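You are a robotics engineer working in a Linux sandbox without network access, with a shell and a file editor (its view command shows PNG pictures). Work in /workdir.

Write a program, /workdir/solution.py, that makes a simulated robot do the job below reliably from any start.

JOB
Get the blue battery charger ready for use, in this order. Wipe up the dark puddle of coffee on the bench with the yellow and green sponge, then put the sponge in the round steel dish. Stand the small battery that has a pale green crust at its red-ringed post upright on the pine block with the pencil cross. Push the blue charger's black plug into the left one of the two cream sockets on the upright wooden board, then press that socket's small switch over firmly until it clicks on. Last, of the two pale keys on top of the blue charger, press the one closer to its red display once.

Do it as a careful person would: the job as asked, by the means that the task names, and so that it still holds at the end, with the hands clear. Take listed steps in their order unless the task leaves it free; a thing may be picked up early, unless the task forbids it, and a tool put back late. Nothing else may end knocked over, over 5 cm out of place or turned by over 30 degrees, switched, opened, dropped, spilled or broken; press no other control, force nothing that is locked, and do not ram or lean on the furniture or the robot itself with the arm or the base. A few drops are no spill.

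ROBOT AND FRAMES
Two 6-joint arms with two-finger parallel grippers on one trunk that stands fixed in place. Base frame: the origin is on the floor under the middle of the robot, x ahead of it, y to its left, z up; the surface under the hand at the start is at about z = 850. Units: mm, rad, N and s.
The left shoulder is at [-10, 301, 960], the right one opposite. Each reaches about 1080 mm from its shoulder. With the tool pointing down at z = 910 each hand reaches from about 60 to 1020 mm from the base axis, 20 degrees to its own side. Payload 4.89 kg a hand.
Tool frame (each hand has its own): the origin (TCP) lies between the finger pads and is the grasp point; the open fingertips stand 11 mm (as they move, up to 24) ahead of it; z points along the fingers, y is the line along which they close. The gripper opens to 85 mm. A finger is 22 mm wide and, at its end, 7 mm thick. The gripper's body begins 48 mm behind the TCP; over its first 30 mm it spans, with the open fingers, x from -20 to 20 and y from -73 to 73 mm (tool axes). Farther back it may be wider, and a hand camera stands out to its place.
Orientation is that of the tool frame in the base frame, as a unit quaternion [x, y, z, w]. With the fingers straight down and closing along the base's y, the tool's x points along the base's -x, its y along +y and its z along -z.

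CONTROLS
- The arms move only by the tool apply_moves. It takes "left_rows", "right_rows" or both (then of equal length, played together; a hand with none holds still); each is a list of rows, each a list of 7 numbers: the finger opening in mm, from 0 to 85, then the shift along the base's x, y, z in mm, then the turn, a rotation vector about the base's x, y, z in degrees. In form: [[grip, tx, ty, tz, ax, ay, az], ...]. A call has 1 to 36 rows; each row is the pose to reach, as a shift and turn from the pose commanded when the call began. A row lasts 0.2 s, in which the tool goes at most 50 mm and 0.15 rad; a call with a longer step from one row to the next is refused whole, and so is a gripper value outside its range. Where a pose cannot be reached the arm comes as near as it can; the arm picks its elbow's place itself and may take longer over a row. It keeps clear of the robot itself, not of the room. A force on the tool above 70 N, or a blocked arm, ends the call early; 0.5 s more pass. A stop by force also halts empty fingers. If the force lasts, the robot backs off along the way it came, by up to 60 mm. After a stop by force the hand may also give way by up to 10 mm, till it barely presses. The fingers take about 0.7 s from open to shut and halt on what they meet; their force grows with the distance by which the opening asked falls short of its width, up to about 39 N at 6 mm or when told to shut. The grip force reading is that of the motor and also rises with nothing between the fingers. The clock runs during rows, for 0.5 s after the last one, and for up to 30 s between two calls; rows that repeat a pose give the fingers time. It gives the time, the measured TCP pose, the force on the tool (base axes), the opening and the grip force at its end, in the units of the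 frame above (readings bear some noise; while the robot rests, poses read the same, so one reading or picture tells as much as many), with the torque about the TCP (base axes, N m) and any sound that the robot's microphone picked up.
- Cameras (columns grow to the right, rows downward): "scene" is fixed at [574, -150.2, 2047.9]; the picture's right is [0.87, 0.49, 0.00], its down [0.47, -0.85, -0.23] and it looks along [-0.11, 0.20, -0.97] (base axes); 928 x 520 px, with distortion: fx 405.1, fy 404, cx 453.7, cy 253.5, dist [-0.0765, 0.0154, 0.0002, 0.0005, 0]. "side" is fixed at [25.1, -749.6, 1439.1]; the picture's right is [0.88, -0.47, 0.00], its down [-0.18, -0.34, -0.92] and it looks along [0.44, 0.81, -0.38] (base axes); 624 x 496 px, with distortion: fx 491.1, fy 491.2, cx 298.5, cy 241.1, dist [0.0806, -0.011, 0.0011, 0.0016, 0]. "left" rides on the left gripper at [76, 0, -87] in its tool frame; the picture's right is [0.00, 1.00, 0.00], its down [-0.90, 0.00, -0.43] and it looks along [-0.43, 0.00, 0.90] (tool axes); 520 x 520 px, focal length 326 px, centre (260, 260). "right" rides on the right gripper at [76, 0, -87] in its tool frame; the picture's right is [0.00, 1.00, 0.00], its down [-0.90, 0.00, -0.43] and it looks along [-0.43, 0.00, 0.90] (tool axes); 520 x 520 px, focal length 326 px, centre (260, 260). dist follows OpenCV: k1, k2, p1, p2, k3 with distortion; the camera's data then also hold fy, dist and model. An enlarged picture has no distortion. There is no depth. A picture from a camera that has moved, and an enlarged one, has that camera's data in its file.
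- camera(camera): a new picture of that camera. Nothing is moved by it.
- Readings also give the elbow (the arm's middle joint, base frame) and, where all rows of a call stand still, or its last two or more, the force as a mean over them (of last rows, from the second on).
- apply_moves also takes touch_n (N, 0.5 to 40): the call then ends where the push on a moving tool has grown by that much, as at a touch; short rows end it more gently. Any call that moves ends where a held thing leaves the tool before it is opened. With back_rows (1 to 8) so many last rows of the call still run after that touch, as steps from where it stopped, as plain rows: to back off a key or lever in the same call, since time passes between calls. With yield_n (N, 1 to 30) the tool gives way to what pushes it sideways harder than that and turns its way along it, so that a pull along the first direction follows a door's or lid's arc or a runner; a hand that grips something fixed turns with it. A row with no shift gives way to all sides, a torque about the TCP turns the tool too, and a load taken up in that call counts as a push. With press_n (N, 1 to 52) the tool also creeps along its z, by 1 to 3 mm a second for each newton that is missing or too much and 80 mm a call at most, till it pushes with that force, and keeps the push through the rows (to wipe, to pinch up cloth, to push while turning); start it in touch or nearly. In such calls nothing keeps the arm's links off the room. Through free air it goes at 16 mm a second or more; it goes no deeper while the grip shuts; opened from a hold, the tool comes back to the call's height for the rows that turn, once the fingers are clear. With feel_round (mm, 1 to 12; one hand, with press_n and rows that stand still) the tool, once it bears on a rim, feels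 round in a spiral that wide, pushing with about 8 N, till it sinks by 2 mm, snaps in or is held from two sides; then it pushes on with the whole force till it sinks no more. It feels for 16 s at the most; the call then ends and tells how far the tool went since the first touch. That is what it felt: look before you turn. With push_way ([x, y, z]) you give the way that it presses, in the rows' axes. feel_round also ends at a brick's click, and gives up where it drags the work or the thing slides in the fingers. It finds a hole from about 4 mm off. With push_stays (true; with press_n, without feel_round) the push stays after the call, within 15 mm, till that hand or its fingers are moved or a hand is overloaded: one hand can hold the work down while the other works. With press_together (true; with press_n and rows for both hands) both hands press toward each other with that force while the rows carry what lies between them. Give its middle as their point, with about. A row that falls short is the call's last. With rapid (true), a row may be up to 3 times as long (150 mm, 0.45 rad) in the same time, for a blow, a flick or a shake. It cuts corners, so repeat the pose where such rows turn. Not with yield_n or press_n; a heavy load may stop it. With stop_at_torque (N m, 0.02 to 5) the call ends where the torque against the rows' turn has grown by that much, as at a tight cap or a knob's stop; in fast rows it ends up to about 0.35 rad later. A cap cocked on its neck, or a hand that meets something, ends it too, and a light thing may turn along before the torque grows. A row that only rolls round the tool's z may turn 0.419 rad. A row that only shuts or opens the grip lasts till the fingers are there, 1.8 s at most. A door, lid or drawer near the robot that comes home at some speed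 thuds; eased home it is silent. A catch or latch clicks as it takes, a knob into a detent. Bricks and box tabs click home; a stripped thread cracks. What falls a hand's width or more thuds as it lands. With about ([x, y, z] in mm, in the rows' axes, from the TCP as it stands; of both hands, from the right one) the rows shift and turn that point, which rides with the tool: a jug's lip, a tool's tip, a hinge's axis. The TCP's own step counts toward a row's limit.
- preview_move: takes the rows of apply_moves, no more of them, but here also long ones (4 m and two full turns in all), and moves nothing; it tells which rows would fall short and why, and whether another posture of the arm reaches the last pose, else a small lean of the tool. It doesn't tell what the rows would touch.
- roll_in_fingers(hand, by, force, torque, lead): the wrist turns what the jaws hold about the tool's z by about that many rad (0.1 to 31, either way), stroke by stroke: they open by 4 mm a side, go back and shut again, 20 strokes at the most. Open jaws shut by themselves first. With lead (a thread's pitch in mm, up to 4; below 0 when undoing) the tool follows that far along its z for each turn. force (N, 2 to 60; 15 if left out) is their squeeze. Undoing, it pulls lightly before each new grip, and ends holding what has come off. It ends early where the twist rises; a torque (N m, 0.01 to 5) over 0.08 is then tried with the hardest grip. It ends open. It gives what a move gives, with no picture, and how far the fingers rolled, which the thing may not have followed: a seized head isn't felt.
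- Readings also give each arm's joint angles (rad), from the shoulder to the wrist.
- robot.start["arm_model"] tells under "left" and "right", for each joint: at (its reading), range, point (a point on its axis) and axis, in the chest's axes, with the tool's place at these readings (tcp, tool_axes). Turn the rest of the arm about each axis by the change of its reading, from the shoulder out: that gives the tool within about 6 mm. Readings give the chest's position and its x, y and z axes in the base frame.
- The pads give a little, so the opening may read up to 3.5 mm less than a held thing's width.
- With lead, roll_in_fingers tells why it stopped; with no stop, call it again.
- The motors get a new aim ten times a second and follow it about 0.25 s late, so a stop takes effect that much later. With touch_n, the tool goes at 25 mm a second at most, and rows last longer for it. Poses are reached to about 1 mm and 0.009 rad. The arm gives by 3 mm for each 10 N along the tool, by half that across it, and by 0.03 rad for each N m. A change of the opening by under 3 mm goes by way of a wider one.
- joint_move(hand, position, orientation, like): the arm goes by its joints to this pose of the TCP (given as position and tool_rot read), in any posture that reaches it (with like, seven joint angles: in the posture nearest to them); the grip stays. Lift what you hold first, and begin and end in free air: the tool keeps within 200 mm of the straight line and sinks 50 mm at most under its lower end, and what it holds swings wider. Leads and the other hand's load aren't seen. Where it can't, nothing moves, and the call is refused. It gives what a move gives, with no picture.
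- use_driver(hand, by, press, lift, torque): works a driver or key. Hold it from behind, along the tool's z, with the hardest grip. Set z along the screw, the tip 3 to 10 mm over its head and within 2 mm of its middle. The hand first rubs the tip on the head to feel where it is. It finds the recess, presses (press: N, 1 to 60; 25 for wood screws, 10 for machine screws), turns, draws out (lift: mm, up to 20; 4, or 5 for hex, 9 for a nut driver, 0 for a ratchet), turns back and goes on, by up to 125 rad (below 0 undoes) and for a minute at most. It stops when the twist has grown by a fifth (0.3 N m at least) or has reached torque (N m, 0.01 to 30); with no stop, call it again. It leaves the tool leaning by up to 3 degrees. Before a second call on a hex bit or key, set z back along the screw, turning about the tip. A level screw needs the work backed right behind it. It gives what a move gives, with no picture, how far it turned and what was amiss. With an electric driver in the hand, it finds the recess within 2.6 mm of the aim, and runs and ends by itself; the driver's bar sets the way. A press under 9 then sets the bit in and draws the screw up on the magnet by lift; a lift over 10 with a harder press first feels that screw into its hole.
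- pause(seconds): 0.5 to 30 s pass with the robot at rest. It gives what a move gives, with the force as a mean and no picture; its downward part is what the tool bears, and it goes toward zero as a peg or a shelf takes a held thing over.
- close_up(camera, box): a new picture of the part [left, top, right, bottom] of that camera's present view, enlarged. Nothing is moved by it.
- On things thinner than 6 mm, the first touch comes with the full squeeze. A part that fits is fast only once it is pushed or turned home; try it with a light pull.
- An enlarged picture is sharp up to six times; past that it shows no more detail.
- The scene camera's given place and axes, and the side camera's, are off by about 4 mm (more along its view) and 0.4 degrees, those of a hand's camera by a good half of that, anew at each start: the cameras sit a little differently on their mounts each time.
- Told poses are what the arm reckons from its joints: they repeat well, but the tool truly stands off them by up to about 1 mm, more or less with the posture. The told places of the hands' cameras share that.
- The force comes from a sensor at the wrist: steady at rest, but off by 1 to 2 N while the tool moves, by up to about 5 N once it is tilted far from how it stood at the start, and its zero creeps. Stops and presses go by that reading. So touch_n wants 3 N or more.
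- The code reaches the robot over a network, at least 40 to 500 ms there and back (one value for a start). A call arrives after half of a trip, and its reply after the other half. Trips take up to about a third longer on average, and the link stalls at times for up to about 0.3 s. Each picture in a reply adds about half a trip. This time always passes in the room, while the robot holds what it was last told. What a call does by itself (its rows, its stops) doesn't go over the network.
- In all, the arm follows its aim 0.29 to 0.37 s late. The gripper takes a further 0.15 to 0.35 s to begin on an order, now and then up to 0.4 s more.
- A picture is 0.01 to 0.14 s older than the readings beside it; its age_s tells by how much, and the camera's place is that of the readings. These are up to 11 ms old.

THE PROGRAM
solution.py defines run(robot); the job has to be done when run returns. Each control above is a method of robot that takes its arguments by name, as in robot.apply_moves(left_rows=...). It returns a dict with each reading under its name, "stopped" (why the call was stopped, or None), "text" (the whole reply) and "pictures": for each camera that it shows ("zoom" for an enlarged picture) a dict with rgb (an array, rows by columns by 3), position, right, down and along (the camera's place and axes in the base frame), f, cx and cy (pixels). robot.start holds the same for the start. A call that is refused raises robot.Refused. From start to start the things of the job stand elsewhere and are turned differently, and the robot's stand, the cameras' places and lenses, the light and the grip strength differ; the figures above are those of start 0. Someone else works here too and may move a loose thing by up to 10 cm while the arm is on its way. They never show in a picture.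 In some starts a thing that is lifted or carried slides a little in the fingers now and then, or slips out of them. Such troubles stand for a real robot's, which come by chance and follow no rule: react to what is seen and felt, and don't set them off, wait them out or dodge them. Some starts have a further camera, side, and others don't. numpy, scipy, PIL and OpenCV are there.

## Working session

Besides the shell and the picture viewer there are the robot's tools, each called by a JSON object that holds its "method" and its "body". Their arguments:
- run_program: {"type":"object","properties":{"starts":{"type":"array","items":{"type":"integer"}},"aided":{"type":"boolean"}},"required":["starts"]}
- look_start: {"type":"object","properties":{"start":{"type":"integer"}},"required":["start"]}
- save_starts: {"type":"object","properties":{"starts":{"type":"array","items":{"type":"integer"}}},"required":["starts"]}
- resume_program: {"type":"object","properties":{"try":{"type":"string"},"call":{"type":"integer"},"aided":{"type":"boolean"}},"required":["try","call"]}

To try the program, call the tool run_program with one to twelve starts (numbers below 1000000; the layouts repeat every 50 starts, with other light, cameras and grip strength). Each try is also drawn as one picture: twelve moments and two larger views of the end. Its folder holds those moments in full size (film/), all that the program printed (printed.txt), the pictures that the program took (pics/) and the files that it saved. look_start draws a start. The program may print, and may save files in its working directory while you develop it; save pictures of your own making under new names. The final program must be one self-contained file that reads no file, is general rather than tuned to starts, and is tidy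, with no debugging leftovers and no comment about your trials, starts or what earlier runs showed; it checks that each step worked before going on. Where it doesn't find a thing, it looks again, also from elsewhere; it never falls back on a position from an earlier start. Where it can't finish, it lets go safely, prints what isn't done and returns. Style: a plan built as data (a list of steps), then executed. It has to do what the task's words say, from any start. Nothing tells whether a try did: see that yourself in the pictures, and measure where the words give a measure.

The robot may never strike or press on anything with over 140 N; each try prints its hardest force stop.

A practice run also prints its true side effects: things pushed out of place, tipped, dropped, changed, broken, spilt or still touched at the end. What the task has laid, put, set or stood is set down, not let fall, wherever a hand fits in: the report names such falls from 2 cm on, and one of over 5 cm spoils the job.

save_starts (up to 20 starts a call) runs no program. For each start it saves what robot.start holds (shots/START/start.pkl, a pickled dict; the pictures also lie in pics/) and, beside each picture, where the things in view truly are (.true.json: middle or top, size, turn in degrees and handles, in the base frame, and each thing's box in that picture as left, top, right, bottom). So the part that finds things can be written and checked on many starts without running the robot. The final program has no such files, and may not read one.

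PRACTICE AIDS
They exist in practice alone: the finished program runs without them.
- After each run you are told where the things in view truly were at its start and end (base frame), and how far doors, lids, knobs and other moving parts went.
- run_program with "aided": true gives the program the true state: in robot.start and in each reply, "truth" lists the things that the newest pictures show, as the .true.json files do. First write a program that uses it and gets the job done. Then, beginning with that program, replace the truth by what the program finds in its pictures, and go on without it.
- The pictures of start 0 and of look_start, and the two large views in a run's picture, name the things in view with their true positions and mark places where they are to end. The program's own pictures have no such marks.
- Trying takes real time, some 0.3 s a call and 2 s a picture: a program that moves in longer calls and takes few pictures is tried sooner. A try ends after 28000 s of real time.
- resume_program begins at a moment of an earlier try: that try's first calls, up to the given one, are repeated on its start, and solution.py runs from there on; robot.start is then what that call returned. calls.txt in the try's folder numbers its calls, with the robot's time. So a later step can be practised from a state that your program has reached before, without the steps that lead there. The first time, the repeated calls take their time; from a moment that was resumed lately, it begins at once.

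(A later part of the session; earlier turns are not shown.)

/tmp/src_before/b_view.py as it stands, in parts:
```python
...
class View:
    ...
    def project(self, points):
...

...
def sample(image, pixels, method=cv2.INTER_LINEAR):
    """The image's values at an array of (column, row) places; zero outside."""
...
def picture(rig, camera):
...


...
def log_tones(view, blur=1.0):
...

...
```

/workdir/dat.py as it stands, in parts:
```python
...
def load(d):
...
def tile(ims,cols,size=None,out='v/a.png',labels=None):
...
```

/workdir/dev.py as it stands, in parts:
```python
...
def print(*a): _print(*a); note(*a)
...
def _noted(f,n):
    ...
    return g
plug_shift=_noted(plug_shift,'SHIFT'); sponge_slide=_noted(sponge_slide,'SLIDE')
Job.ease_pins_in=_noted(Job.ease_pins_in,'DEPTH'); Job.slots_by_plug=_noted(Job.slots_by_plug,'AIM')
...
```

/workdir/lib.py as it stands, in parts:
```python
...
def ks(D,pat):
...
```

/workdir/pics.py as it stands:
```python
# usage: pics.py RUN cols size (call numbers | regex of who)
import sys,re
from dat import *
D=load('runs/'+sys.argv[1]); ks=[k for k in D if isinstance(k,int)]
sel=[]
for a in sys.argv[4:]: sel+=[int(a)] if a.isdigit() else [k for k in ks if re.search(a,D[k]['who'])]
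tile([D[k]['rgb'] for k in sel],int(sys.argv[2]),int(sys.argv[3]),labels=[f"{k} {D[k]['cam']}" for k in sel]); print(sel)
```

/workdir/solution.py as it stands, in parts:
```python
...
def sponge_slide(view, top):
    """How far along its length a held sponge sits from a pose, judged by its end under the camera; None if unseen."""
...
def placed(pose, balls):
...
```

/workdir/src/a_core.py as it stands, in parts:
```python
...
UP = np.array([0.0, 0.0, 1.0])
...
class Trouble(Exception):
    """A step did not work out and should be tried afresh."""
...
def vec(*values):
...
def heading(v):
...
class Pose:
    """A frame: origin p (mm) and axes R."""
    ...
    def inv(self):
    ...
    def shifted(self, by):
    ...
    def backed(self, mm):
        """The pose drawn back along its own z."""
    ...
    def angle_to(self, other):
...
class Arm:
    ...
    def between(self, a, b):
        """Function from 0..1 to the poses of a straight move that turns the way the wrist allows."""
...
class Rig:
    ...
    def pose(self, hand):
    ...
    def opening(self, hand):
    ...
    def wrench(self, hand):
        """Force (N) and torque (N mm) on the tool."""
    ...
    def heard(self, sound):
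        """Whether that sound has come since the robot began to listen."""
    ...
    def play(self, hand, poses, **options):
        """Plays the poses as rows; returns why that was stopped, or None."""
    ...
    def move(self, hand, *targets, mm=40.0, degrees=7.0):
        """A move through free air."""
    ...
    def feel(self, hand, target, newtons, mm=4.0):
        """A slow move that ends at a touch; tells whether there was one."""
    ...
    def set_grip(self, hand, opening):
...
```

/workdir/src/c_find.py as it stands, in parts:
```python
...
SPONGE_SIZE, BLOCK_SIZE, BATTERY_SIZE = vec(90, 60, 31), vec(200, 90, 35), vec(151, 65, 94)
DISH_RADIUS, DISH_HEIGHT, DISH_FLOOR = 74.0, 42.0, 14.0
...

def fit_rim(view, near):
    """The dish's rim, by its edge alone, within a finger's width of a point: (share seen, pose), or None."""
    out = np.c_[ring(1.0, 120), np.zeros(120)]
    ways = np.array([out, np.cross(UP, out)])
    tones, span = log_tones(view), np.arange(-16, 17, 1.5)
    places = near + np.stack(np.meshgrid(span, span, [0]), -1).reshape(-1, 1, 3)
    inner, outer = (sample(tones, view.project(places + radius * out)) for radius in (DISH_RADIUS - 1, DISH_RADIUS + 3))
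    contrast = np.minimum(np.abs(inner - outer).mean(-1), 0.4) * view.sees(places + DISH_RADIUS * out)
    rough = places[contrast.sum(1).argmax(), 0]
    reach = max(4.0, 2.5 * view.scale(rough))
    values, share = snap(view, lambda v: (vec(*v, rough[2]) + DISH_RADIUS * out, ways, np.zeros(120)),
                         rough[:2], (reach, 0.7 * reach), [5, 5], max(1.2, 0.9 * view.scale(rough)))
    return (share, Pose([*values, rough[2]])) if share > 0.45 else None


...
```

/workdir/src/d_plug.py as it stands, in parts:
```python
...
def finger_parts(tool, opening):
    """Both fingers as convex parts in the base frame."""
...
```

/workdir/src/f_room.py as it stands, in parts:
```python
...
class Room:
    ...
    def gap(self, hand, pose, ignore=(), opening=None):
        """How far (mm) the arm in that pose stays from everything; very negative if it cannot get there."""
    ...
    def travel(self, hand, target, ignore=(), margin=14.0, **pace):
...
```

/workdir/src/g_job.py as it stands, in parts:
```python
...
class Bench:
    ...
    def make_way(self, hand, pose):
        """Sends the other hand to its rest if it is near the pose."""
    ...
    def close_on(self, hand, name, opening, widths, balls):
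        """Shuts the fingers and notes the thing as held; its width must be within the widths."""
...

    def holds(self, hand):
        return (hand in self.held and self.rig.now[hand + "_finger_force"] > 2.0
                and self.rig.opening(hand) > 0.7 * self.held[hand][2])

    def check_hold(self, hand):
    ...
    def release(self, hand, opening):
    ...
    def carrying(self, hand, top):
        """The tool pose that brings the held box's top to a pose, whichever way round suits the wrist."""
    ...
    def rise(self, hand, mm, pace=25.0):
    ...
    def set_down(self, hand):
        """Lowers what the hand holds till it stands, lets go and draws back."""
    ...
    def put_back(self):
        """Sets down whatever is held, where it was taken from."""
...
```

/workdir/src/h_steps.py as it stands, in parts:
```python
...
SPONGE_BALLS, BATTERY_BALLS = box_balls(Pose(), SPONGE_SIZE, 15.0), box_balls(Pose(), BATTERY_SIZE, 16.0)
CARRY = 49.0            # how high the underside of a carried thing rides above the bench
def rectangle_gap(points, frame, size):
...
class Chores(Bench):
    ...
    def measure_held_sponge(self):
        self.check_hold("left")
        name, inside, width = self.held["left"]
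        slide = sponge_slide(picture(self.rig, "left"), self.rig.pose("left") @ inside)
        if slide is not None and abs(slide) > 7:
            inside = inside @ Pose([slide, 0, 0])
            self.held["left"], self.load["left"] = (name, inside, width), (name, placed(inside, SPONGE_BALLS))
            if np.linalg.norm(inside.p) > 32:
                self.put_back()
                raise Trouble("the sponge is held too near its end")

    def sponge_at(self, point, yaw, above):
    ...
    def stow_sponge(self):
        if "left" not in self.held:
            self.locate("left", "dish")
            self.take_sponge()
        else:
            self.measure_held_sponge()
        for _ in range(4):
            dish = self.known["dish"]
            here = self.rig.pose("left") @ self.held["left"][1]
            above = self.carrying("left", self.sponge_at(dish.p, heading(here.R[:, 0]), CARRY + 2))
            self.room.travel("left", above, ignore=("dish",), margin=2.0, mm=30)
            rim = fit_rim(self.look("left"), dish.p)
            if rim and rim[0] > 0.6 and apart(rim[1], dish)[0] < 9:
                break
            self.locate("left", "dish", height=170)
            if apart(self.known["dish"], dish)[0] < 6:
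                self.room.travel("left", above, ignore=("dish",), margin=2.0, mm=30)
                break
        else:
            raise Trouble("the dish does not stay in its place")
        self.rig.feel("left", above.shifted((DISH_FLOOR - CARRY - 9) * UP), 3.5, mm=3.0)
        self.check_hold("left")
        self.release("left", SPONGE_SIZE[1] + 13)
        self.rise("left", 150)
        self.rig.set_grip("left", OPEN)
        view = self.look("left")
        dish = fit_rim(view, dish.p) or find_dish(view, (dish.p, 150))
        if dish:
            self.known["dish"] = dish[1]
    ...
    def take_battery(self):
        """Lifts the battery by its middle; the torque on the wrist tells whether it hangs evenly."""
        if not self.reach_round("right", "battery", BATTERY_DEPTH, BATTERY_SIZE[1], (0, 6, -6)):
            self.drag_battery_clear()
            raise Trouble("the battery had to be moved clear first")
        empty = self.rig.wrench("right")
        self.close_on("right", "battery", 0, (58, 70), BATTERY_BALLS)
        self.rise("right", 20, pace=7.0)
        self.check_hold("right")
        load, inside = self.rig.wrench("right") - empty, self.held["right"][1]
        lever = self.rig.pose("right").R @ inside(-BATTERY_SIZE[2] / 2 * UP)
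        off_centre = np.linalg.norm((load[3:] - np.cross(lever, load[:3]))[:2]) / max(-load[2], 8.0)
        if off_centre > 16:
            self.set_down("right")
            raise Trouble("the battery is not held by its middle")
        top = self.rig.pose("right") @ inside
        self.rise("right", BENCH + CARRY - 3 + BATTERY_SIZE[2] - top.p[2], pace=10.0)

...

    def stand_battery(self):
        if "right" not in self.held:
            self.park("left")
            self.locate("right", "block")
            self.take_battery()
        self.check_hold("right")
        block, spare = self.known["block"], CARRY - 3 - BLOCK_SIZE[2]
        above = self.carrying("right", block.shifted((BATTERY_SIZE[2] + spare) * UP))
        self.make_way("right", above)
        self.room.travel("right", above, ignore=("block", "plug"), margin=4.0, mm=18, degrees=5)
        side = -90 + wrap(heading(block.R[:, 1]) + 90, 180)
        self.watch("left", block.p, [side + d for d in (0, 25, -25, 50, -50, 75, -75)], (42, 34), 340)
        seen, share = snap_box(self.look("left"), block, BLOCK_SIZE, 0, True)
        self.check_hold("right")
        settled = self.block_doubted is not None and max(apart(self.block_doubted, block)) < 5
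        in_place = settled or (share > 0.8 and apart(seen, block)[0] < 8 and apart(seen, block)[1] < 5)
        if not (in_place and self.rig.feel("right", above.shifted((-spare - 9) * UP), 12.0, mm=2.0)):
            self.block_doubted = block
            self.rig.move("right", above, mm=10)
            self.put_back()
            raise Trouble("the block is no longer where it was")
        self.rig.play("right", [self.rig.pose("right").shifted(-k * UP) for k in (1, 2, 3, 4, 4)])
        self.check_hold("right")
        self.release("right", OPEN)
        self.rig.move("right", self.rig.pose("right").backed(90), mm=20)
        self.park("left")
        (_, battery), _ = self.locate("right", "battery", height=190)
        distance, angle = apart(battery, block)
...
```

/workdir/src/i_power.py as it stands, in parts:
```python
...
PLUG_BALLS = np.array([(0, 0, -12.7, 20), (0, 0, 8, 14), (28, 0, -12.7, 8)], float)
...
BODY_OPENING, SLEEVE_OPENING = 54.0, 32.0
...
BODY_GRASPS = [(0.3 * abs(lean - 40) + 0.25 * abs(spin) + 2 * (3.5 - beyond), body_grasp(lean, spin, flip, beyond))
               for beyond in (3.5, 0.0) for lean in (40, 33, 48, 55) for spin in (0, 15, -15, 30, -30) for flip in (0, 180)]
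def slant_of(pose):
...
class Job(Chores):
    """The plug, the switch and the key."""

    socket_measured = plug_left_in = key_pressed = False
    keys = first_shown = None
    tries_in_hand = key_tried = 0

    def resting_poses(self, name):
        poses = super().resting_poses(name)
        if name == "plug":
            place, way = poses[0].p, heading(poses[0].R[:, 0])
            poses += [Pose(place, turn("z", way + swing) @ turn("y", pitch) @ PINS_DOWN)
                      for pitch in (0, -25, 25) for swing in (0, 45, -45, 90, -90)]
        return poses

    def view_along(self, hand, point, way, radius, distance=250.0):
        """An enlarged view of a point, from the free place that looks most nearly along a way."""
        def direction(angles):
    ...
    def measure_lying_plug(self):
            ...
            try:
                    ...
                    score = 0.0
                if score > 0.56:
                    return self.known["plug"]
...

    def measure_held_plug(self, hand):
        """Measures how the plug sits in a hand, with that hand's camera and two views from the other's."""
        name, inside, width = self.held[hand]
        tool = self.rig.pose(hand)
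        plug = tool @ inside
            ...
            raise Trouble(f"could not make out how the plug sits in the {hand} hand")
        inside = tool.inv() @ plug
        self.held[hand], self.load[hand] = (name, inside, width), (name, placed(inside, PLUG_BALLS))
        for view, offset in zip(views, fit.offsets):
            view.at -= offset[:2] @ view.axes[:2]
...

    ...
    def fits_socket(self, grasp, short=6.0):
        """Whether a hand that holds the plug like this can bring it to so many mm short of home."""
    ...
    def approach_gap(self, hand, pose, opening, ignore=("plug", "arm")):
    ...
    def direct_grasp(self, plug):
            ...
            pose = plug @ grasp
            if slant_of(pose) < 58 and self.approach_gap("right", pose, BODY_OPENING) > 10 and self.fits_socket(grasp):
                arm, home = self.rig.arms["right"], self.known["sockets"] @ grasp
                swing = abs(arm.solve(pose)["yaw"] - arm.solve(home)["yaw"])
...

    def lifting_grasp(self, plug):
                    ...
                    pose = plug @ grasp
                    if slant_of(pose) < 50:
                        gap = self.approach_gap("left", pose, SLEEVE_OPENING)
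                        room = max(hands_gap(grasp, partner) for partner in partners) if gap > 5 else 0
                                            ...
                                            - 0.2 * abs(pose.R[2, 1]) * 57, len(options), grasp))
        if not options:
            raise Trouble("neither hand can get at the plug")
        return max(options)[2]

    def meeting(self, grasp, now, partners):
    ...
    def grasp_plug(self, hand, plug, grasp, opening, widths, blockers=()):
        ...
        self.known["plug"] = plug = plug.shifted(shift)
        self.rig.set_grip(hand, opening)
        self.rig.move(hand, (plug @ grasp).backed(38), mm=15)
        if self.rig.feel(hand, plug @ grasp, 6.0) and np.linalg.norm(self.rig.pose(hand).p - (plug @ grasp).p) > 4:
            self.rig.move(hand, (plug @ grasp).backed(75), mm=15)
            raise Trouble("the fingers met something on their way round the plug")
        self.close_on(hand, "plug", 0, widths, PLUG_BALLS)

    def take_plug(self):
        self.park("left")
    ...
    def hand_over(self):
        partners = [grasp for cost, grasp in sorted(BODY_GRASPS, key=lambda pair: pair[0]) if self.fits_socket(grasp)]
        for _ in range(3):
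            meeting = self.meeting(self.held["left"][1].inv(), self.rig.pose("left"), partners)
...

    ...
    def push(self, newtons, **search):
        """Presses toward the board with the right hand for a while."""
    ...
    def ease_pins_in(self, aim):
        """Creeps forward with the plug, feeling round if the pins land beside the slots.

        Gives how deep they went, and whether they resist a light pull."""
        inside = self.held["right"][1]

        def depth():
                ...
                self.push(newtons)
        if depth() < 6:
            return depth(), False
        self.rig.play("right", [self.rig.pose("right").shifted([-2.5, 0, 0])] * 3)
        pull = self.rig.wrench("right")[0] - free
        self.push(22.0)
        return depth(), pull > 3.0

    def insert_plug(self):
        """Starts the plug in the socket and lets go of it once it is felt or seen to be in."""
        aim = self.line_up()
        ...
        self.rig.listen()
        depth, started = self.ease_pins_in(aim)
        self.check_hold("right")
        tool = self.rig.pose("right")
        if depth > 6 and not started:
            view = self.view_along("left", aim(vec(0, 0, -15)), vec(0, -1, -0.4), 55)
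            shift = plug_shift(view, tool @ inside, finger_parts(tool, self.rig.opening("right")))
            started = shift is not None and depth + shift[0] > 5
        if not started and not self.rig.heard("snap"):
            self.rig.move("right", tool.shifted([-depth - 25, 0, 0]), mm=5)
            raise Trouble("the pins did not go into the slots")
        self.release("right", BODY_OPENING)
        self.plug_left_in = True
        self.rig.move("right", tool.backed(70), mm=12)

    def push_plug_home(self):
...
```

View /workdir/v/a.png

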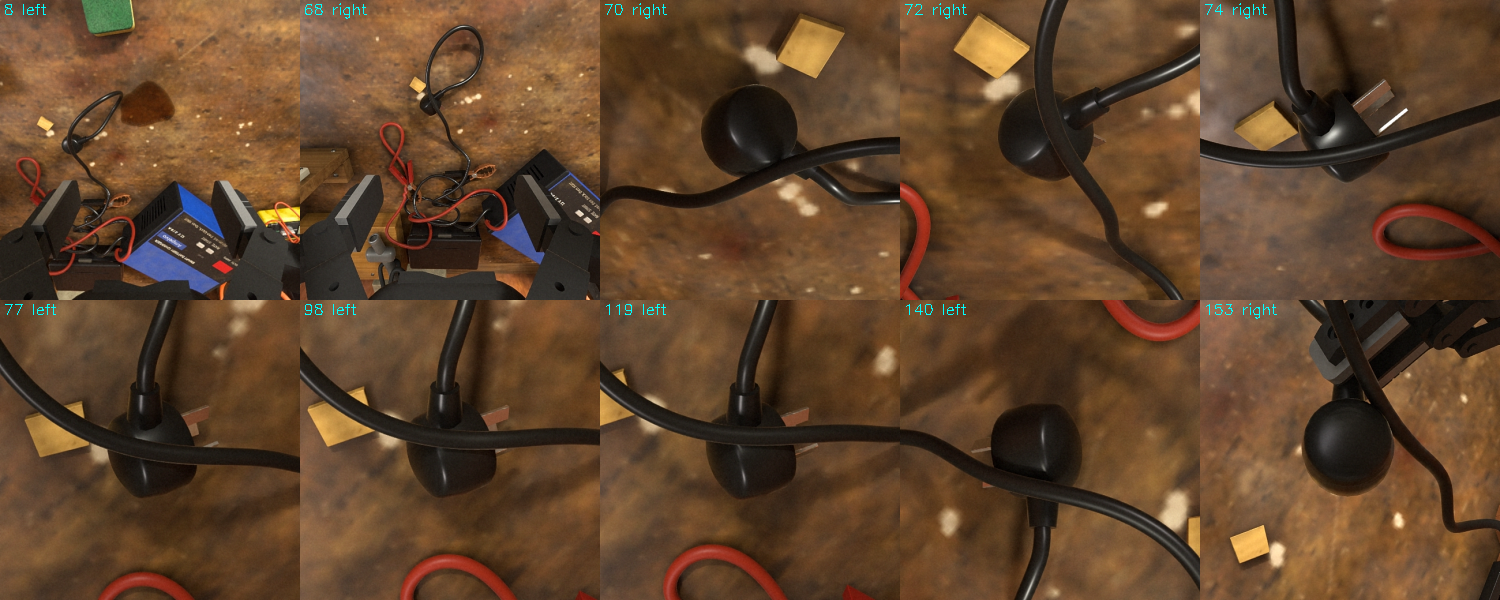

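```bash
cd /workdir && sed -n '/STATE stand_battery/,/STATE plug_in/p' runs/015_start19/log.txt | cut -c1-170 | sed -n 1,42p; python3 - <<'EOF'
from lib import *
D=load('runs/015_start19'); last={}
for k in D:
    if isinstance(k,int):
        for t in D[k]['truth'] or []:
            if t['name'] in('gate battery','blue charger plug','marked pine block'):
                v=(t['centre'],t['yaw'],t.get('tilt'))
                if last.get(t['name'])!=v and k<112: print(k,t['name'],v); last[t['name']]=v
EOF
python3 pics.py 015_start19 5 300 'take_battery'
```

```text
   # STATE stand_battery call 37 t 83.0
38 t86.5 l [360.5, 440.3, 1259.9] F[0.4, 0.0, -0.8] T[0.0, 0.04, -0.01] o85.1/0.0  park < stand_battery  
39 t89.4 r [276.1, -90.9, 1095.0] F[0.4, -0.7, -0.3] T[0.12, 0.05, 0.0] o85.1/0.0  travel_to_any < locate < stand_battery  
40 pic right picture < look < locate < stand_battery
41 t93.4 r [496.1, -289.0, 1153.9] F[0.1, -0.2, -0.3] T[0.04, 0.0, 0.01] o85.1/0.1  travel_to_any < locate < reach_round < take_battery < stand_battery  
42 pic right picture < look < locate < reach_round < take_battery < stand_battery
43 t98.8 r [495.1, -291.3, 1028.9] F[0.1, -0.4, -0.3] T[0.08, 0.0, -0.01] o85.1/0.1  reach_round < take_battery < stand_battery  
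44 pic right picture < look < reach_round < take_battery < stand_battery
45 t101.0 r [495.1, -291.3, 1029.1] F[-0.2, -0.6, -0.1] T[0.1, -0.05, -0.01] o85.1/0.0  set_grip < reach_round < take_battery < stand_battery  
46 t102.4 r [494.6, -286.6, 980.0] F[-0.3, -0.8, -0.4] T[0.12, -0.05, -0.01] o85.1/0.2  reach_round < take_battery < stand_battery  
47 t106.0 r [495.0, -287.8, 922.3] F[0.4, -0.3, -0.1] T[0.07, 0.05, 0.01] o85.1/0.0 {'touch_n': 7.0} feel < reach_round < take_battery < stand_battery  
48 t107.8 r [494.8, -287.8, 922.5] F[-3.7, 0.6, 0.5] T[-0.28, -0.27, -0.21] o64.5/39.5  set_grip < close_on < take_battery < stand_battery  
49 t111.1 r [496.4, -287.6, 946.4] F[4.2, -1.7, 0.8] T[0.32, -0.03, 0.04] o64.9/39.6  rise < take_battery < stand_battery  
50 t112.3 r [496.1, -287.6, 946.4] F[-6.0, -1.0, 2.1] T[0.19, -0.02, -0.02] o64.9/39.4 {'touch_n': 12.0} feel < set_down < take_battery < stand_battery STOP stopped in ro
51 t115.2 r [495.8, -287.5, 946.3] F[0.0, -1.3, -0.6] T[0.19, 0.0, 0.0] o85.1/0.2  set_grip < release < set_down < take_battery < stand_battery  
52 t117.6 r [494.2, -287.2, 1036.4] F[0.3, -1.1, -0.6] T[0.17, 0.03, 0.0] o85.1/0.1  set_down < take_battery < stand_battery  
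53 t119.0 r [494.2, -287.2, 1036.3] F[-0.2, -0.7, -0.6] T[0.11, -0.04, 0.0] o85.1/0.0  set_grip < set_down < take_battery < stand_battery  
   # Trying to stand the battery on the block: the battery is not held by its middle.
54 t120.7 r [494.2, -287.2, 1036.3] F[-0.6, -0.8, -0.7] T[0.14, -0.09, -0.01] o85.1/0.1 {'seconds': 1.0} recover  
55 t122.1 l [359.9, 440.1, 1260.4] F[0.1, 0.4, -0.4] T[-0.05, 0.02, -0.01] o85.1/0.0  set_grip < recover  
56 t123.7 r [494.2, -287.2, 1036.3] F[-0.1, -0.9, -0.8] T[0.15, -0.01, 0.0] o85.1/0.0  set_grip < recover  
57 t127.7 r [275.9, -91.5, 1094.9] F[0.0, -1.1, -0.8] T[0.17, -0.02, 0.0] o85.1/0.1  travel_to_any < locate < stand_battery  
58 pic right picture < look < locate < stand_battery
59 t131.8 r [497.0, -287.6, 1177.9] F[-0.3, -0.6, -1.2] T[0.09, -0.04, 0.01] o85.1/0.0  travel_to_any < locate < reach_round < take_battery < stand_battery  
60 pic right picture < look < locate < reach_round < take_battery < stand_battery
61 t137.0 r [495.8, -288.9, 1029.1] F[0.2, -0.9, 0.3] T[0.15, 0.05, 0.0] o85.1/0.1  reach_round < take_battery < stand_battery  
62 pic right picture < look < reach_round < take_battery < stand_battery
63 t139.3 r [495.8, -288.9, 1029.1] F[0.1, -0.8, 0.1] T[0.13, 0.02, 0.0] o85.1/0.1  set_grip < reach_round < take_battery < stand_battery  
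64 t140.7 r [495.5, -292.0, 979.8] F[-0.2, -0.7, -0.2] T[0.12, -0.03, 0.01] o85.1/0.1  reach_round < take_battery < stand_battery  
65 t144.3 r [496.0, -292.5, 922.4] F[0.3, -0.9, -0.4] T[0.15, 0.02, 0.0] o85.1/0.1 {'touch_n': 7.0} feel < reach_round < take_battery < stand_battery  
66 t146.7 r [495.9, -292.4, 922.4] F[0.9, -0.8, 1.3] T[0.47, 0.72, -0.05] o64.5/39.1  set_grip < close_on < take_battery < stand_battery  
67 t149.7 r [496.6, -292.6, 948.6] F[0.3, 0.1, -2.2] T[-0.4, 0.43, -0.17] o64.9/39.7  rise < take_battery < stand_battery  
68 t150.9 r [496.1, -292.8, 948.7] F[-1.2, -0.3, -18.1] T[-0.13, -0.09, -0.1] o64.9/39.6 {'touch_n': 12.0} feel < set_down < take_battery < stand_battery STOP stopped in 
69 t152.8 r [496.4, -292.9, 948.8] F[0.1, -0.8, -0.5] T[0.12, 0.02, -0.01] o85.1/0.1  set_grip < release < set_down < take_battery < stand_battery  
70 t155.1 r [495.8, -291.9, 1038.3] F[0.1, -1.0, -0.8] T[0.16, -0.01, -0.02] o85.1/0.0  set_down < take_battery < stand_battery  
71 t156.5 r [495.8, -291.9, 1038.2] F[-0.1, -1.1, -0.6] T[0.17, -0.04, -0.01] o85.1/0.0  set_grip < set_down < take_battery < stand_battery  
   # Trying to stand the battery on the block: the battery is not held by its middle.
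72 t158.2 r [495.8, -291.9, 1038.2] F[0.0, -0.9, -0.4] T[0.15, -0.03, -0.01] o85.1/0.0 {'seconds': 1.0} recover  
73 t159.7 l [359.9, 440.1, 1260.4] F[0.4, -0.2, -0.6] T[0.03, 0.06, -0.02] o85.1/0.1  set_grip < recover  
74 t161.0 r [495.8, -291.9, 1038.2] F[0.0, -1.0, -0.3] T[0.15, -0.01, 0.0] o85.1/0.0  set_grip < recover  
75 t165.1 r [276.4, -91.0, 1095.5] F[0.1, -0.7, -0.8] T[0.11, 0.03, -0.01] o85.1/0.0  travel_to_any < locate < stand_battery  
76 pic right picture < look < locate < stand_battery
2 gate battery ([495.0, -290.0, 897.0], -87.0, 0)
2 marked pine block ([276.0, -91.0, 867.0], 91.0, 0)
2 blue charger plug ([521.0, -104.0, 871.0], -67.0, 1)
58 gate battery ([496.0, -289.0, 897.0], -87.0, 0)
58 blue charger plug ([521.0, -104.0, 871.0], -69.0, 2)
76 blue charger plug ([521.0, -104.0, 871.0], -69.0, 1)
89 gate battery ([276.0, -89.0, 943.0], -89.0, 0)
89 blue charger plug ([539.0, -121.0, 870.0], -98.0, 64)
96 gate battery ([276.0, -88.0, 932.0], -89.0, 0)
[42, 44, 60, 62, 78, 80]
```

View /workdir/v/a.png

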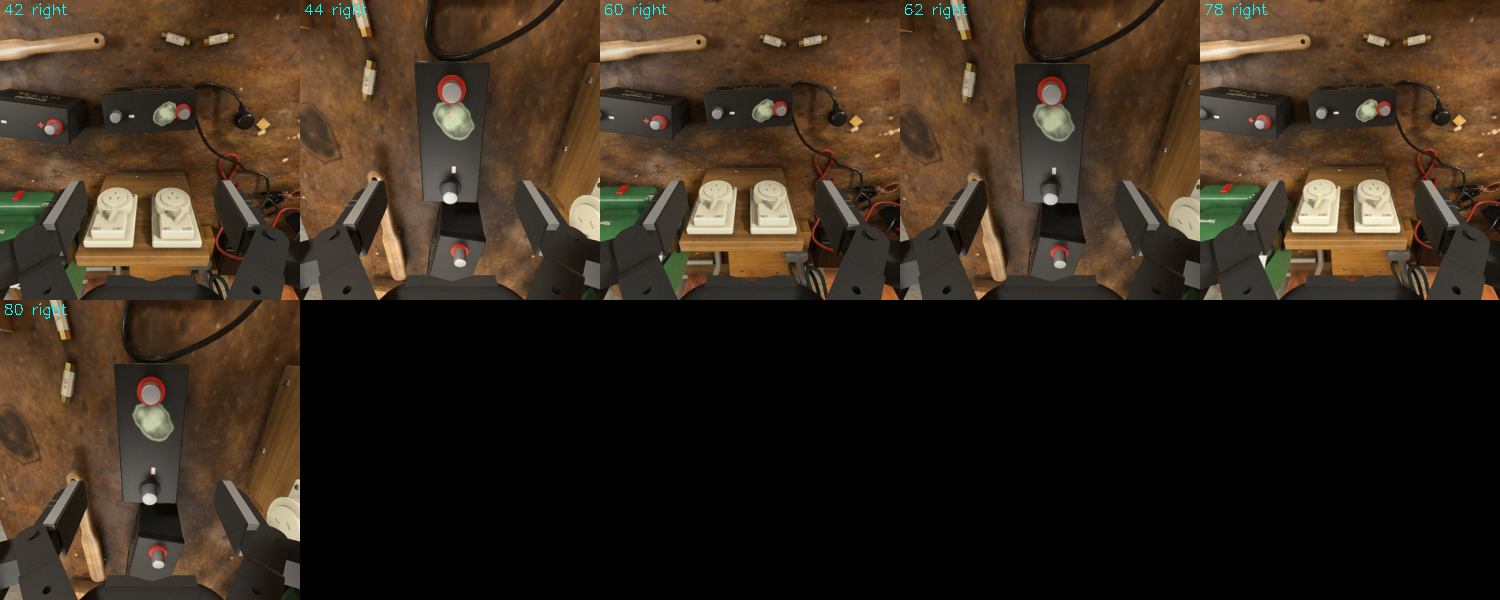

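```bash
cd /workdir && for r in runs/015_* runs/014_*; do echo $r; grep -E "(close_on|rise) < take_battery" $r/log.txt | sed -E 's/ (set_grip|rise).*//' | cut -d' ' -f4- | awk '{printf "   %s", $0; if (NR%3==0) print ""} END{print ""}' | sed -E 's/T\[[^]]*\]//g' | cut -c1-260; done | grep -v '^$' | head -60
```

```text
runs/015_start11
   [500.5, -274.9, 921.6] F[-0.6, 0.1, 1.0]  o64.4/22.2    [501.1, -274.7, 941.6] F[-0.1, -0.5, -20.7]  o64.4/21.7    [501.8, -275.4, 968.2] F[-0.3, 0.9, -20.4]  o64.4/21.6 
runs/015_start19
   [494.8, -287.8, 922.5] F[-3.7, 0.6, 0.5]  o64.5/39.5    [496.4, -287.6, 946.4] F[4.2, -1.7, 0.8]  o64.9/39.6    [495.9, -292.4, 922.4] F[0.9, -0.8, 1.3]  o64.5/39.1 
   [496.6, -292.6, 948.6] F[0.3, 0.1, -2.2]  o64.9/39.7    [496.3, -291.9, 921.9] F[1.8, -0.8, -1.2]  o64.5/40.3    [497.0, -291.9, 941.5] F[-0.2, -0.9, -22.4]  o64.5/39.1 
   [496.7, -292.4, 968.1] F[-0.4, -0.7, -22.7]  o64.5/39.2 
runs/015_start52
   [512.2, -267.5, 922.7] F[-1.3, 3.2, 1.1]  o64.4/27.8    [512.5, -268.1, 942.3] F[0.0, 0.3, -21.6]  o64.4/27.1    [512.8, -268.5, 968.5] F[-0.1, 0.3, -22.5]  o64.4/28.1 
runs/015_start53
   [494.9, -239.1, 921.7] F[0.1, -0.5, 2.1]  o64.5/43.8    [494.4, -238.7, 941.4] F[0.1, -0.3, -22.4]  o64.5/43.3    [494.9, -239.0, 967.8] F[-0.3, 0.0, -22.1]  o64.5/43.5 
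runs/015_start55
   [494.4, -235.8, 922.6] F[1.5, 0.8, -0.3]  o64.2/25.7    [494.8, -235.4, 941.9] F[-0.4, 1.0, -22.6]  o64.2/25.2    [495.3, -235.9, 968.6] F[0.6, 0.4, -22.8]  o64.2/25.5 
runs/015_start59
   [505.4, -276.7, 921.7] F[-1.2, -1.6, 2.0]  o64.4/43.0    [506.5, -277.3, 941.2] F[-0.1, -0.1, -22.1]  o64.4/43.8    [506.9, -277.7, 967.4] F[0.0, 0.0, -21.9]  o64.4/43.5 
runs/015_start6
   [477.6, -207.2, 923.3] F[4.6, 0.3, -0.7]  o64.4/20.7    [477.2, -206.9, 941.8] F[1.0, -0.2, -22.3]  o64.4/21.1    [477.3, -207.8, 969.1] F[0.4, -0.1, -22.9]  o64.4/20.7 
runs/015_start60
   [510.0, -326.6, 921.6] F[-0.1, -0.4, 0.9]  o64.8/28.1    [510.1, -325.8, 941.4] F[0.1, 0.1, -23.2]  o64.8/27.4    [510.4, -326.8, 967.8] F[-0.1, 0.5, -23.0]  o64.8/27.5 
runs/015_start62
   [505.7, -254.9, 922.7] F[-0.2, -1.3, 0.3]  o64.5/38.7    [505.5, -255.4, 942.0] F[1.1, 0.8, -21.7]  o64.5/38.8    [505.6, -254.9, 968.4] F[1.0, 0.2, -21.6]  o64.5/38.8 
runs/015_start63
   [471.7, -233.3, 922.2] F[-6.6, -1.3, 4.4]  o64.4/22.4    [472.7, -233.9, 941.2] F[0.3, 0.2, -22.2]  o64.4/22.5    [472.5, -234.0, 968.8] F[0.0, 0.6, -22.9]  o64.4/22.6 
runs/015_start65
   [455.8, -198.3, 922.0] F[-0.2, -0.8, -0.6]  o64.3/23.7    [456.5, -199.0, 942.2] F[-0.1, -0.6, -22.9]  o64.3/23.6    [456.2, -199.1, 968.0] F[1.0, -0.6, -22.5]  o64.3/23.7 
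runs/015_start68
   [493.1, -214.2, 922.1] F[0.2, 1.8, -0.1]  o64.4/42.5    [493.1, -214.8, 941.3] F[-1.3, -0.1, -22.8]  o64.4/42.5    [493.7, -214.8, 968.9] F[-1.4, -0.3, -23.2]  o64.4/42.0 
runs/014_start11
runs/014_start13
   [471.8, -234.0, 921.5] F[-1.8, 0.3, 0.8]  o64.4/34.1    [471.9, -233.9, 941.6] F[0.1, -0.4, -22.3]  o64.4/34.4    [472.1, -233.7, 967.5] F[0.1, -0.4, -22.8]  o64.4/34.3 
runs/014_start14
   [475.0, -265.7, 921.5] F[-4.7, 3.1, 2.0]  o64.5/25.8    [475.5, -265.8, 941.1] F[0.0, 0.0, -21.0]  o64.5/25.2    [475.4, -266.4, 967.8] F[-0.3, -0.2, -22.0]  o64.5/25.7 
runs/014_start16
   [472.9, -170.0, 921.3] F[-0.3, 0.8, 3.3]  o64.4/39.9    [472.9, -170.5, 941.4] F[0.1, 0.2, -21.8]  o64.4/39.2    [473.2, -170.3, 967.4] F[0.4, 0.2, -21.8]  o64.4/39.4 
runs/014_start17
   [495.2, -302.7, 922.0] F[1.8, -1.1, 0.3]  o64.5/24.7    [495.7, -302.8, 941.5] F[0.4, -0.6, -22.0]  o64.5/24.0    [495.5, -303.3, 968.3] F[0.7, -0.3, -22.0]  o64.5/24.6 
runs/014_start19
   [494.5, -285.7, 921.6] F[-1.0, -1.9, -1.1]  o64.5/39.2    [495.3, -285.6, 941.4] F[-0.2, -1.4, -22.4]  o64.5/39.7    [495.3, -286.0, 967.6] F[-0.3, -0.7, -22.9]  o64.5/39.5 
runs/014_start3
   [495.5, -236.7, 922.2] F[-0.1, 0.1, 0.0]  o64.3/27.6    [495.6, -237.2, 942.1] F[0.3, -0.1, -22.1]  o64.3/27.2    [496.2, -237.6, 967.5] F[0.2, 0.1, -23.0]  o64.3/27.1 
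runs/014_start51
   [500.8, -290.8, 922.4] F[-4.4, 0.9, 3.6]  o64.3/33.3    [501.3, -290.8, 941.8] F[0.1, -0.3, -21.8]  o64.3/33.1    [501.3, -291.6, 968.5] F[-0.1, -0.4, -22.1]  o64.3/33.8 
runs/014_start6
   [476.7, -207.4, 922.7] F[-5.4, -0.7, 7.5]  o64.4/20.6    [477.4, -207.1, 941.9] F[0.9, -0.3, -22.0]  o64.4/20.7    [477.5, -206.7, 968.6] F[0.6, 0.1, -22.7]  o64.4/20.9 
runs/014_start62
   [506.0, -254.5, 922.1] F[0.0, -0.1, 0.5]  o64.5/38.5    [505.5, -255.2, 941.7] F[0.4, -0.3, -22.4]  o64.5/38.6    [505.9, -255.4, 967.9] F[0.7, -0.3, -22.1]  o64.5/38.6 
runs/014_start7
   [495.4, -175.4, 922.6] F[-1.2, -0.2, -0.5]  o64.4/29.3    [495.4, -175.7, 942.1] F[-0.2, 0.5, -21.6]  o64.4/29.3    [495.2, -174.8, 968.2] F[-0.1, 0.1, -22.4]  o64.4/29.4 
runs/014_start8
   [496.3, -117.6, 921.6] F[-0.2, -0.4, 0.0]  o64.8/40.5    [497.4, -117.8, 941.2] F[-0.2, -0.3, -22.8]  o64.8/39.8    [496.7, -117.5, 968.3] F[0.2, 0.2, -22.8]  o64.8/40.2 
```

```bash
cd /workdir && for r in runs/009_* runs/015_* runs/014_*; do echo -n "$r "; grep -E "feel < stand_battery" $r/log.txt | sed -E 's/.* r \[[^,]*, [^,]*, ([^]]*)\] F(\[[^]]*\]).*/\1 \2/' | tr '\n' ';'; echo -n " sponge slide: "; grep SLIDE $r/log.txt | awk '{printf "%s ", $3}'; echo -n " land "; grep -E "feel < (wipe|stow)" $r/log.txt | sed -E 's/.* l \[[^,]*, [^,]*, ([^]]*)\].*/\1/' | tr '\n' ' '; echo; done; grep -h "# Trying" runs/009_*/log.txt runs/01[345]_*/log.txt | cut -d: -f2 | sort | uniq -c | sort -rn
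```

```text
runs/009_start0 960.3 [0.1, 0.0, -21.0]; sponge slide:  land 885.3 900.4 
runs/009_start1 957.3 [0.3, 0.0, -21.9]; sponge slide:  land 883.5 896.6 
runs/009_start10 957.4 [-0.7, -0.6, -21.0]; sponge slide:  land 883.2 897.2 
runs/009_start12 958.1 [-0.2, 0.5, -19.7]; sponge slide:  land 883.9 898.1 
runs/009_start15 957.1 [0.6, -0.1, -20.5]; sponge slide:  land 883.9 898.1 
runs/009_start18 956.9 [-0.3, 0.1, -18.9]; sponge slide:  land 884.1 898.6 
runs/009_start2 957.3 [0.1, 0.2, -20.6]; sponge slide:  land 885.6 898.9 
runs/009_start4 957.4 [0.0, -0.2, -21.3]; sponge slide:  land 884.1 898.5 
runs/009_start5 957.2 [0.3, 0.3, -21.3]; sponge slide:  land 885.0 899.5 
runs/009_start9 957.1 [-0.5, -0.3, -20.6]; sponge slide:  land 885.5 898.5 
runs/015_start11 956.8 [0.9, -1.1, -20.5]; sponge slide: -2.5 -2.5  land 883.5 883.2 896.9 
runs/015_start19 956.9 [0.1, -0.5, -21.6]; sponge slide: 2.5 2.5  land 884.9 899.2 
runs/015_start52 957.8 [0.1, 0.2, -21.0]; sponge slide: 3.5 2.5  land 883.2 896.2 
runs/015_start53 956.8 [0.1, 0.0, -21.4]; sponge slide: -2.5 -2.5  land 886.2 900.6 
runs/015_start55 957.7 [-0.4, 0.7, -21.7]; sponge slide: -1.5 -1.5  land 884.9 899.5 
runs/015_start59 956.7 [-0.3, 0.1, -20.6]; sponge slide: 2.5 1.5  land 884.4 898.7 
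runs/015_start6 966.1 [0.5, 0.2, -20.7]; sponge slide: 2.5 3.5  land 884.7 899.6 
runs/015_start60 960.0 [0.4, 0.2, -21.9]; sponge slide: 2.5 2.5  land 884.5 898.1 
runs/015_start62 958.0 [1.0, 0.1, -20.6]; sponge slide: 2.5 2.5  land 885.3 899.3 
runs/015_start63 957.5 [0.1, 1.1, -21.5]; sponge slide: -2.5 -2.5  land 884.2 898.2 
runs/015_start65 957.2 [0.1, -0.3, -19.4]; sponge slide: -1.5 -0.5  land 884.8 898.5 
runs/015_start68 956.9 [-0.5, 0.5, -21.1]; sponge slide: -2.5 -2.5  land 884.7 899.3 
runs/014_start11  sponge slide: -2.5 -1.5  land 883.8 882.2 896.5 
runs/014_start13 956.9 [-0.2, -0.3, -21.1]; sponge slide: -2.5 -2.5  land 884.2 896.6 
runs/014_start14 956.7 [-1.3, 0.4, -19.8]; sponge slide: 2.5 2.5  land 883.7 898.2 
runs/014_start16 956.3 [-0.2, 0.3, -20.7]; sponge slide: -2.5 -1.5  land 884.6 898.1 
runs/014_start17 957.2 [0.5, -0.9, -20.8]; sponge slide: -2.5 -3.5  land 884.8 899.1 
runs/014_start19 956.6 [0.1, -1.1, -22.5]; sponge slide: 3.5 3.5  land 884.0 898.9 
runs/014_start3 957.1 [0.2, 0.8, -20.5]; sponge slide: -2.5 -2.5  land 885.8 899.0 
runs/014_start51 957.4 [0.1, 0.1, -20.6]; sponge slide: 3.5 2.5  land 885.3 884.7 885.6 899.6 
runs/014_start6 957.8 [0.4, 0.3, -20.9]; sponge slide: 1.5 3.5  land 883.4 897.5 
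runs/014_start62 957.3 [0.7, 0.7, -20.7]; sponge slide: 2.5 2.5  land 884.2 899.0 
runs/014_start7 957.9 [-0.2, 0.3, -21.2]; sponge slide: -2.5 -1.5  land 883.2 897.2 
runs/014_start8 956.7 [-1.2, -0.9, -19.6]; sponge slide: -2.5 -3.5  land 884.5 898.8 
     34  48.0 is not a number from 0.5 to 40.
     22  the pins did not go into the slots.
     12  could not find the plug.
      9  the battery does not stay in its place.
      6  the pins did not find the slots.
      5  the left hand missed the plug.
      4  the right hand has no clear way.
      3  the left hand missed the sponge.
      2  the right hand was stopped on its way
      2  the plug did not stay in the socket.
      2  the fingers met something on their way round the battery.
      2  the battery is not held by its middle.
      1  the right hand missed the battery.
      1  the left hand lost what it held.
      1  the charger's display stays dark.
```

```bash
cd /workdir && python3 - <<'EOF'
def sub(path,old,new):
    s=open(path).read(); assert s.count(old)==1,(path,old,s.count(old)); open(path,'w').write(s.replace(old,new))
P='src/i_power.py'
sub(P,'''        Gives how deep they went, and whether they resist a light pull."""''','''        Tells whether they went in, by their depth and by how they resist a light pull."""''')
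sub(P,'''        if depth() < 6:
            return depth(), False
        self.rig.play("right", [self.rig.pose("right").shifted([-2.5, 0, 0])] * 3)
        pull = self.rig.wrench("right")[0] - free
        self.push(22.0)
        return depth(), pull > 3.0
''','''        least = max(depth() - 3, 5.0)
        for _ in range(8):
            if depth() < least:
                break
            self.rig.play("right", [self.rig.pose("right").shifted([-2, 0, 0])] * 3)
            if self.rig.wrench("right")[0] - free > 3:
                self.push(22.0)
                return True
        return False
''')
sub(P,'''        """Starts the plug in the socket and lets go of it once it is felt or seen to be in."""''','''        """Starts the plug in the socket and lets go of it once it is felt to be in."""''')
sub(P,'''        depth, started = self.ease_pins_in(aim)
        self.check_hold("right")
        tool = self.rig.pose("right")
        if depth > 6 and not started:
            view = self.view_along("left", aim(vec(0, 0, -15)), vec(0, -1, -0.4), 55)
            shift = plug_shift(view, tool @ inside, finger_parts(tool, self.rig.opening("right")))
            started = shift is not None and depth + shift[0] > 5
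        if not started and not self.rig.heard("snap"):
            self.rig.move("right", tool.shifted([-depth - 25, 0, 0]), mm=5)
            raise Trouble("the pins did not go into the slots")
        self.release("right", BODY_OPENING)
        self.plug_left_in = True
        self.rig.move("right", tool.backed(70), mm=12)
''','''        started = self.ease_pins_in(aim)
        self.check_hold("right")
        if not started and not self.rig.heard("snap"):
            self.rig.move("right", self.rig.pose("right").shifted([-32, 0, 0]), mm=5)
            raise Trouble("the pins did not go into the slots")
        self.release("right", BODY_OPENING)
        self.plug_left_in = True
        self.rig.move("right", self.rig.pose("right").backed(70), mm=12)
''')
sub(P,'if score > 0.56:','if score > 0.5:')
sub(P,'''    socket_measured = plug_left_in = key_pressed = False
    keys = first_shown = None
    tries_in_hand = key_tried = 0
''','''    socket_measured = plug_left_in = key_pressed = False
    keys = first_shown = None
    tries_in_hand = key_tried = 0
    failed_grasps = ()

    def failed_before(self, grasp):
        return any(grasp.angle_to(failed) < 22 for failed in self.failed_grasps)
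''')
sub(P,'''            if slant_of(pose) < 58 and self.approach_gap("right", pose, BODY_OPENING) > 10 and self.fits_socket(grasp):
''','''            if (slant_of(pose) < 58 and not self.failed_before(grasp)
                    and self.approach_gap("right", pose, BODY_OPENING) > 10 and self.fits_socket(grasp)):
''')
sub(P,'''                    if slant_of(pose) < 50:
''','''                    if slant_of(pose) < 50 and not self.failed_before(grasp):
''')
sub(P,'''        if not options:
            raise Trouble("neither hand can get at the plug")
''','''        if not options:
            self.failed_grasps = ()
            raise Trouble("neither hand can get at the plug")
''')
sub(P,'''        self.rig.set_grip(hand, opening)
        self.rig.move(hand, (plug @ grasp).backed(38), mm=15)
''','''        self.failed_grasps += (grasp,)
        self.rig.set_grip(hand, opening)
        self.rig.move(hand, (plug @ grasp).backed(38), mm=15)
''')
sub(P,'''        self.close_on(hand, "plug", 0, widths, PLUG_BALLS)
''','''        self.close_on(hand, "plug", 0, widths, PLUG_BALLS)
        self.failed_grasps = self.failed_grasps[:-1]
''')
sub(P,'''        partners = [grasp for cost, grasp in sorted(BODY_GRASPS, key=lambda pair: pair[0]) if self.fits_socket(grasp)]
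''','''        ranked = sorted(BODY_GRASPS, key=lambda pair: pair[0] + 20 * self.failed_before(pair[1]))
        partners = [grasp for _, grasp in ranked if self.fits_socket(grasp)]
''')
C='src/c_find.py'
sub(C,'''def fit_rim(view, near):''','''def battery_sag(view, top):
    """How far below a pose the top of a held battery shows, judged by its long edges under the camera."""
    toward, sags = np.sign(top.inv()(view.at)[0]), np.arange(-3.0, 32.0)
    edges = np.array([(toward * x, side, 0) for x in range(22, 66, 2) for side in (-1, 1)], float)
    tones = log_tones(view).mean(2)
    inner, outer = (sample(tones, view.project(top(edges * [1, BATTERY_SIZE[1] / 2 + out, 0] - sags[:, None, None] * UP)))
                    for out in (-1.2, 1.2))
    return float(sags[np.minimum(outer - inner, 0.4).sum(1).argmax()])


def fit_rim(view, near):''')
H='src/h_steps.py'
sub(H,'''            above = self.carrying("left", self.sponge_at(dish.p, heading(here.R[:, 0]), CARRY + 2))''','''            above = self.carrying("left", self.sponge_at(dish.p, heading(here.R[:, 0]), DISH_FLOOR + CARRY - 1))''')
sub(H,'''above.shifted((DISH_FLOOR - CARRY - 9) * UP)''','''above.shifted((-CARRY - 6) * UP)''')
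sub(H,'''        if off_centre > 16:
            self.set_down("right")
            raise Trouble("the battery is not held by its middle")''','''        if off_centre > 16 or load[2] > -10:
            self.set_down("right")
            raise Trouble("the battery does not hang well in the fingers")''')
sub(H,'''    def stand_battery(self):''','''    def carry_battery(self, top):
        """Brings the battery's top to a pose over the block, lifting it beside the block by what it has slid down."""
        above, inside = self.carrying("right", top), self.held["right"][1]
        pace = {"ignore": ("block", "plug"), "margin": 4.0, "mm": 18, "degrees": 5}
        self.make_way("right", above)
        way = map(self.rig.arms["right"].between(self.rig.pose("right"), above), np.linspace(0, 1, 25)[1:])
        beside = [pose for pose in way if self.room.gap("right", pose, ("block", "plug")) > 4
                  and rectangle_gap((pose @ inside)(BATTERY_BALLS[:, :3]), self.known["block"], BLOCK_SIZE) > 34]
        if beside:
            self.room.travel("right", beside[-1], **pace)
        sag = max(battery_sag(picture(self.rig, "right"), self.rig.pose("right") @ inside), 0.0)
        self.check_hold("right")
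        if sag > 3:
            self.rise("right", sag, pace=10.0)
            above = above.shifted(sag * UP)
        self.room.travel("right", above, **pace)
        return above

    def stand_battery(self):''')
sub(H,'''        above = self.carrying("right", block.shifted((BATTERY_SIZE[2] + spare) * UP))
        self.make_way("right", above)
        self.room.travel("right", above, ignore=("block", "plug"), margin=4.0, mm=18, degrees=5)
''','''        top = block.shifted((BATTERY_SIZE[2] + spare) * UP)
        above = self.carry_battery(top)
        lowest = Pose([*above.p[:2], (top @ self.held["right"][1].inv()).p[2] - spare - 9], above.R)
''')
sub(H,'''self.rig.feel("right", above.shifted((-spare - 9) * UP), 12.0, mm=2.0)''','''self.rig.feel("right", lowest, 12.0, mm=2.0)''')
sub('dev.py',"plug_shift=_noted","battery_sag=_noted(battery_sag,'SAG'); plug_shift=_noted")
EOF
./build.sh dev.py
python3 - <<'EOF'
import sys; sys.path.insert(0,'/workdir')
import os; os.chdir('/workdir')
from lib import *
ims=[];lab=[]
for d in sorted(glob.glob('runs/015_*')):
    D=load(d); k=ks(D,'read_charger')
    if k:
        for kk in (k[0],k[-1]):
            im=D[kk]['rgb']; h=im.shape[0]; ims.append(im[h//4:3*h//4,h//4:3*h//4]); lab.append(d[14:])
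tile(ims,11,130,labels=lab)
EOF
```

```text
2208 solution.py
```

View /workdir/v/a.png

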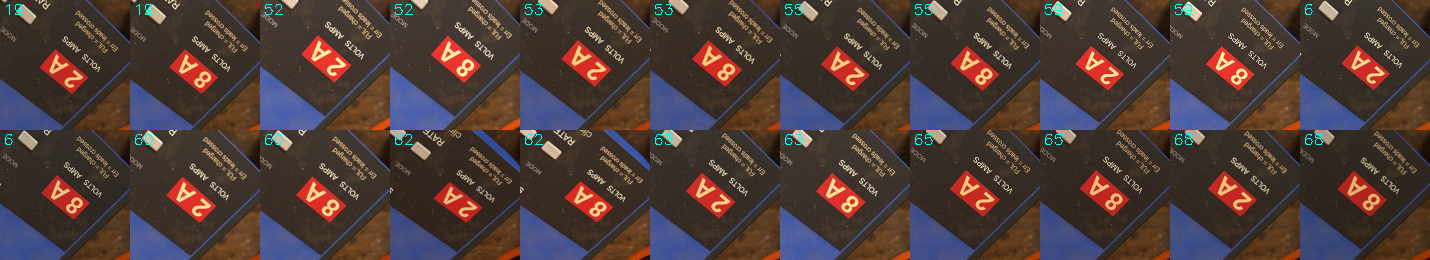

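```bash
cd /workdir && python3 - <<'EOF'
def sub(path,old,new):
    s=open(path).read(); assert s.count(old)==1,(path,old,s.count(old)); open(path,'w').write(s.replace(old,new))
H='src/h_steps.py'
s=open(H).read()
a=s.index('    def carry_battery'); b=s.index('    def stand_battery')
s=s[:a]+'''    def carry_battery(self, above):
        """Carries the battery to a pose over the block, first lifting it beside the block by what it has slid down."""
        inside, pace = self.held["right"][1], {"ignore": ("block", "plug"), "margin": 4.0, "mm": 18, "degrees": 5}
        self.make_way("right", above)
        way = map(self.rig.arms["right"].between(self.rig.pose("right"), above), np.linspace(0, 1, 25)[1:])
        beside = [pose for pose in way if self.room.gap("right", pose, pace["ignore"]) > 4
                  and rectangle_gap((pose @ inside)(BATTERY_BALLS[:, :3]), self.known["block"], BLOCK_SIZE) > 34]
        if beside:
            self.room.travel("right", beside[-1], **pace)
        sag = battery_sag(picture(self.rig, "right"), self.rig.pose("right") @ inside)
        self.check_hold("right")
        if sag > 3:
            self.sits("right", inside.backed(sag), BATTERY_BALLS)
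            self.rise("right", sag, pace=10.0)
            above = above.shifted(sag * UP)
        self.room.travel("right", above, **pace)

'''+s[b:]
open(H,'w').write(s)
sub(H,'''        top = block.shifted((BATTERY_SIZE[2] + spare) * UP)
        above = self.carry_battery(top)
        lowest = Pose([*above.p[:2], (top @ self.held["right"][1].inv()).p[2] - spare - 9], above.R)
''','''        above = self.carrying("right", block.shifted((BATTERY_SIZE[2] + spare) * UP))
        self.carry_battery(above)
        hovering_at = self.rig.pose("right")
''')
sub(H,'''self.rig.feel("right", lowest, 12.0, mm=2.0)''','''self.rig.feel("right", above.shifted((-spare - 9) * UP), 12.0, mm=2.0)''')
sub(H,'''            self.rig.move("right", above, mm=10)
            self.put_back()''','''            self.rig.move("right", hovering_at, mm=10)
            self.put_back()''')
sub(H,'''        name, inside, width = self.held["left"]
        slide = sponge_slide(picture(self.rig, "left"), self.rig.pose("left") @ inside)
        if slide is not None and abs(slide) > 7:
            inside = inside @ Pose([slide, 0, 0])
            self.held["left"], self.load["left"] = (name, inside, width), (name, placed(inside, SPONGE_BALLS))
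''','''        inside = self.held["left"][1]
        slide = sponge_slide(picture(self.rig, "left"), self.rig.pose("left") @ inside)
        if slide is not None and abs(slide) > 7:
            inside = inside @ Pose([slide, 0, 0])
            self.sits("left", inside, SPONGE_BALLS)
''')
G='src/g_job.py'
sub(G,'''    def holds(self, hand):''','''    def sits(self, hand, inside, balls):
        """Notes a new pose of the held thing in the tool frame."""
        name, _, width = self.held[hand]
        self.held[hand], self.load[hand] = (name, inside, width), (name, placed(inside, balls))

    def holds(self, hand):''')
P='src/i_power.py'
sub(P,'''        name, inside, width = self.held[hand]
        tool = self.rig.pose(hand)''','''        _, inside, width = self.held[hand]
        tool = self.rig.pose(hand)''')
sub(P,'''        inside = tool.inv() @ plug
        self.held[hand], self.load[hand] = (name, inside, width), (name, placed(inside, PLUG_BALLS))
''','''        self.sits(hand, tool.inv() @ plug, PLUG_BALLS)
''')
EOF
./build.sh dev.py; python3 -m pyflakes solution.py 2>&1 | head
```

```text
2211 solution.py
python3.13: No module named pyflakes
```

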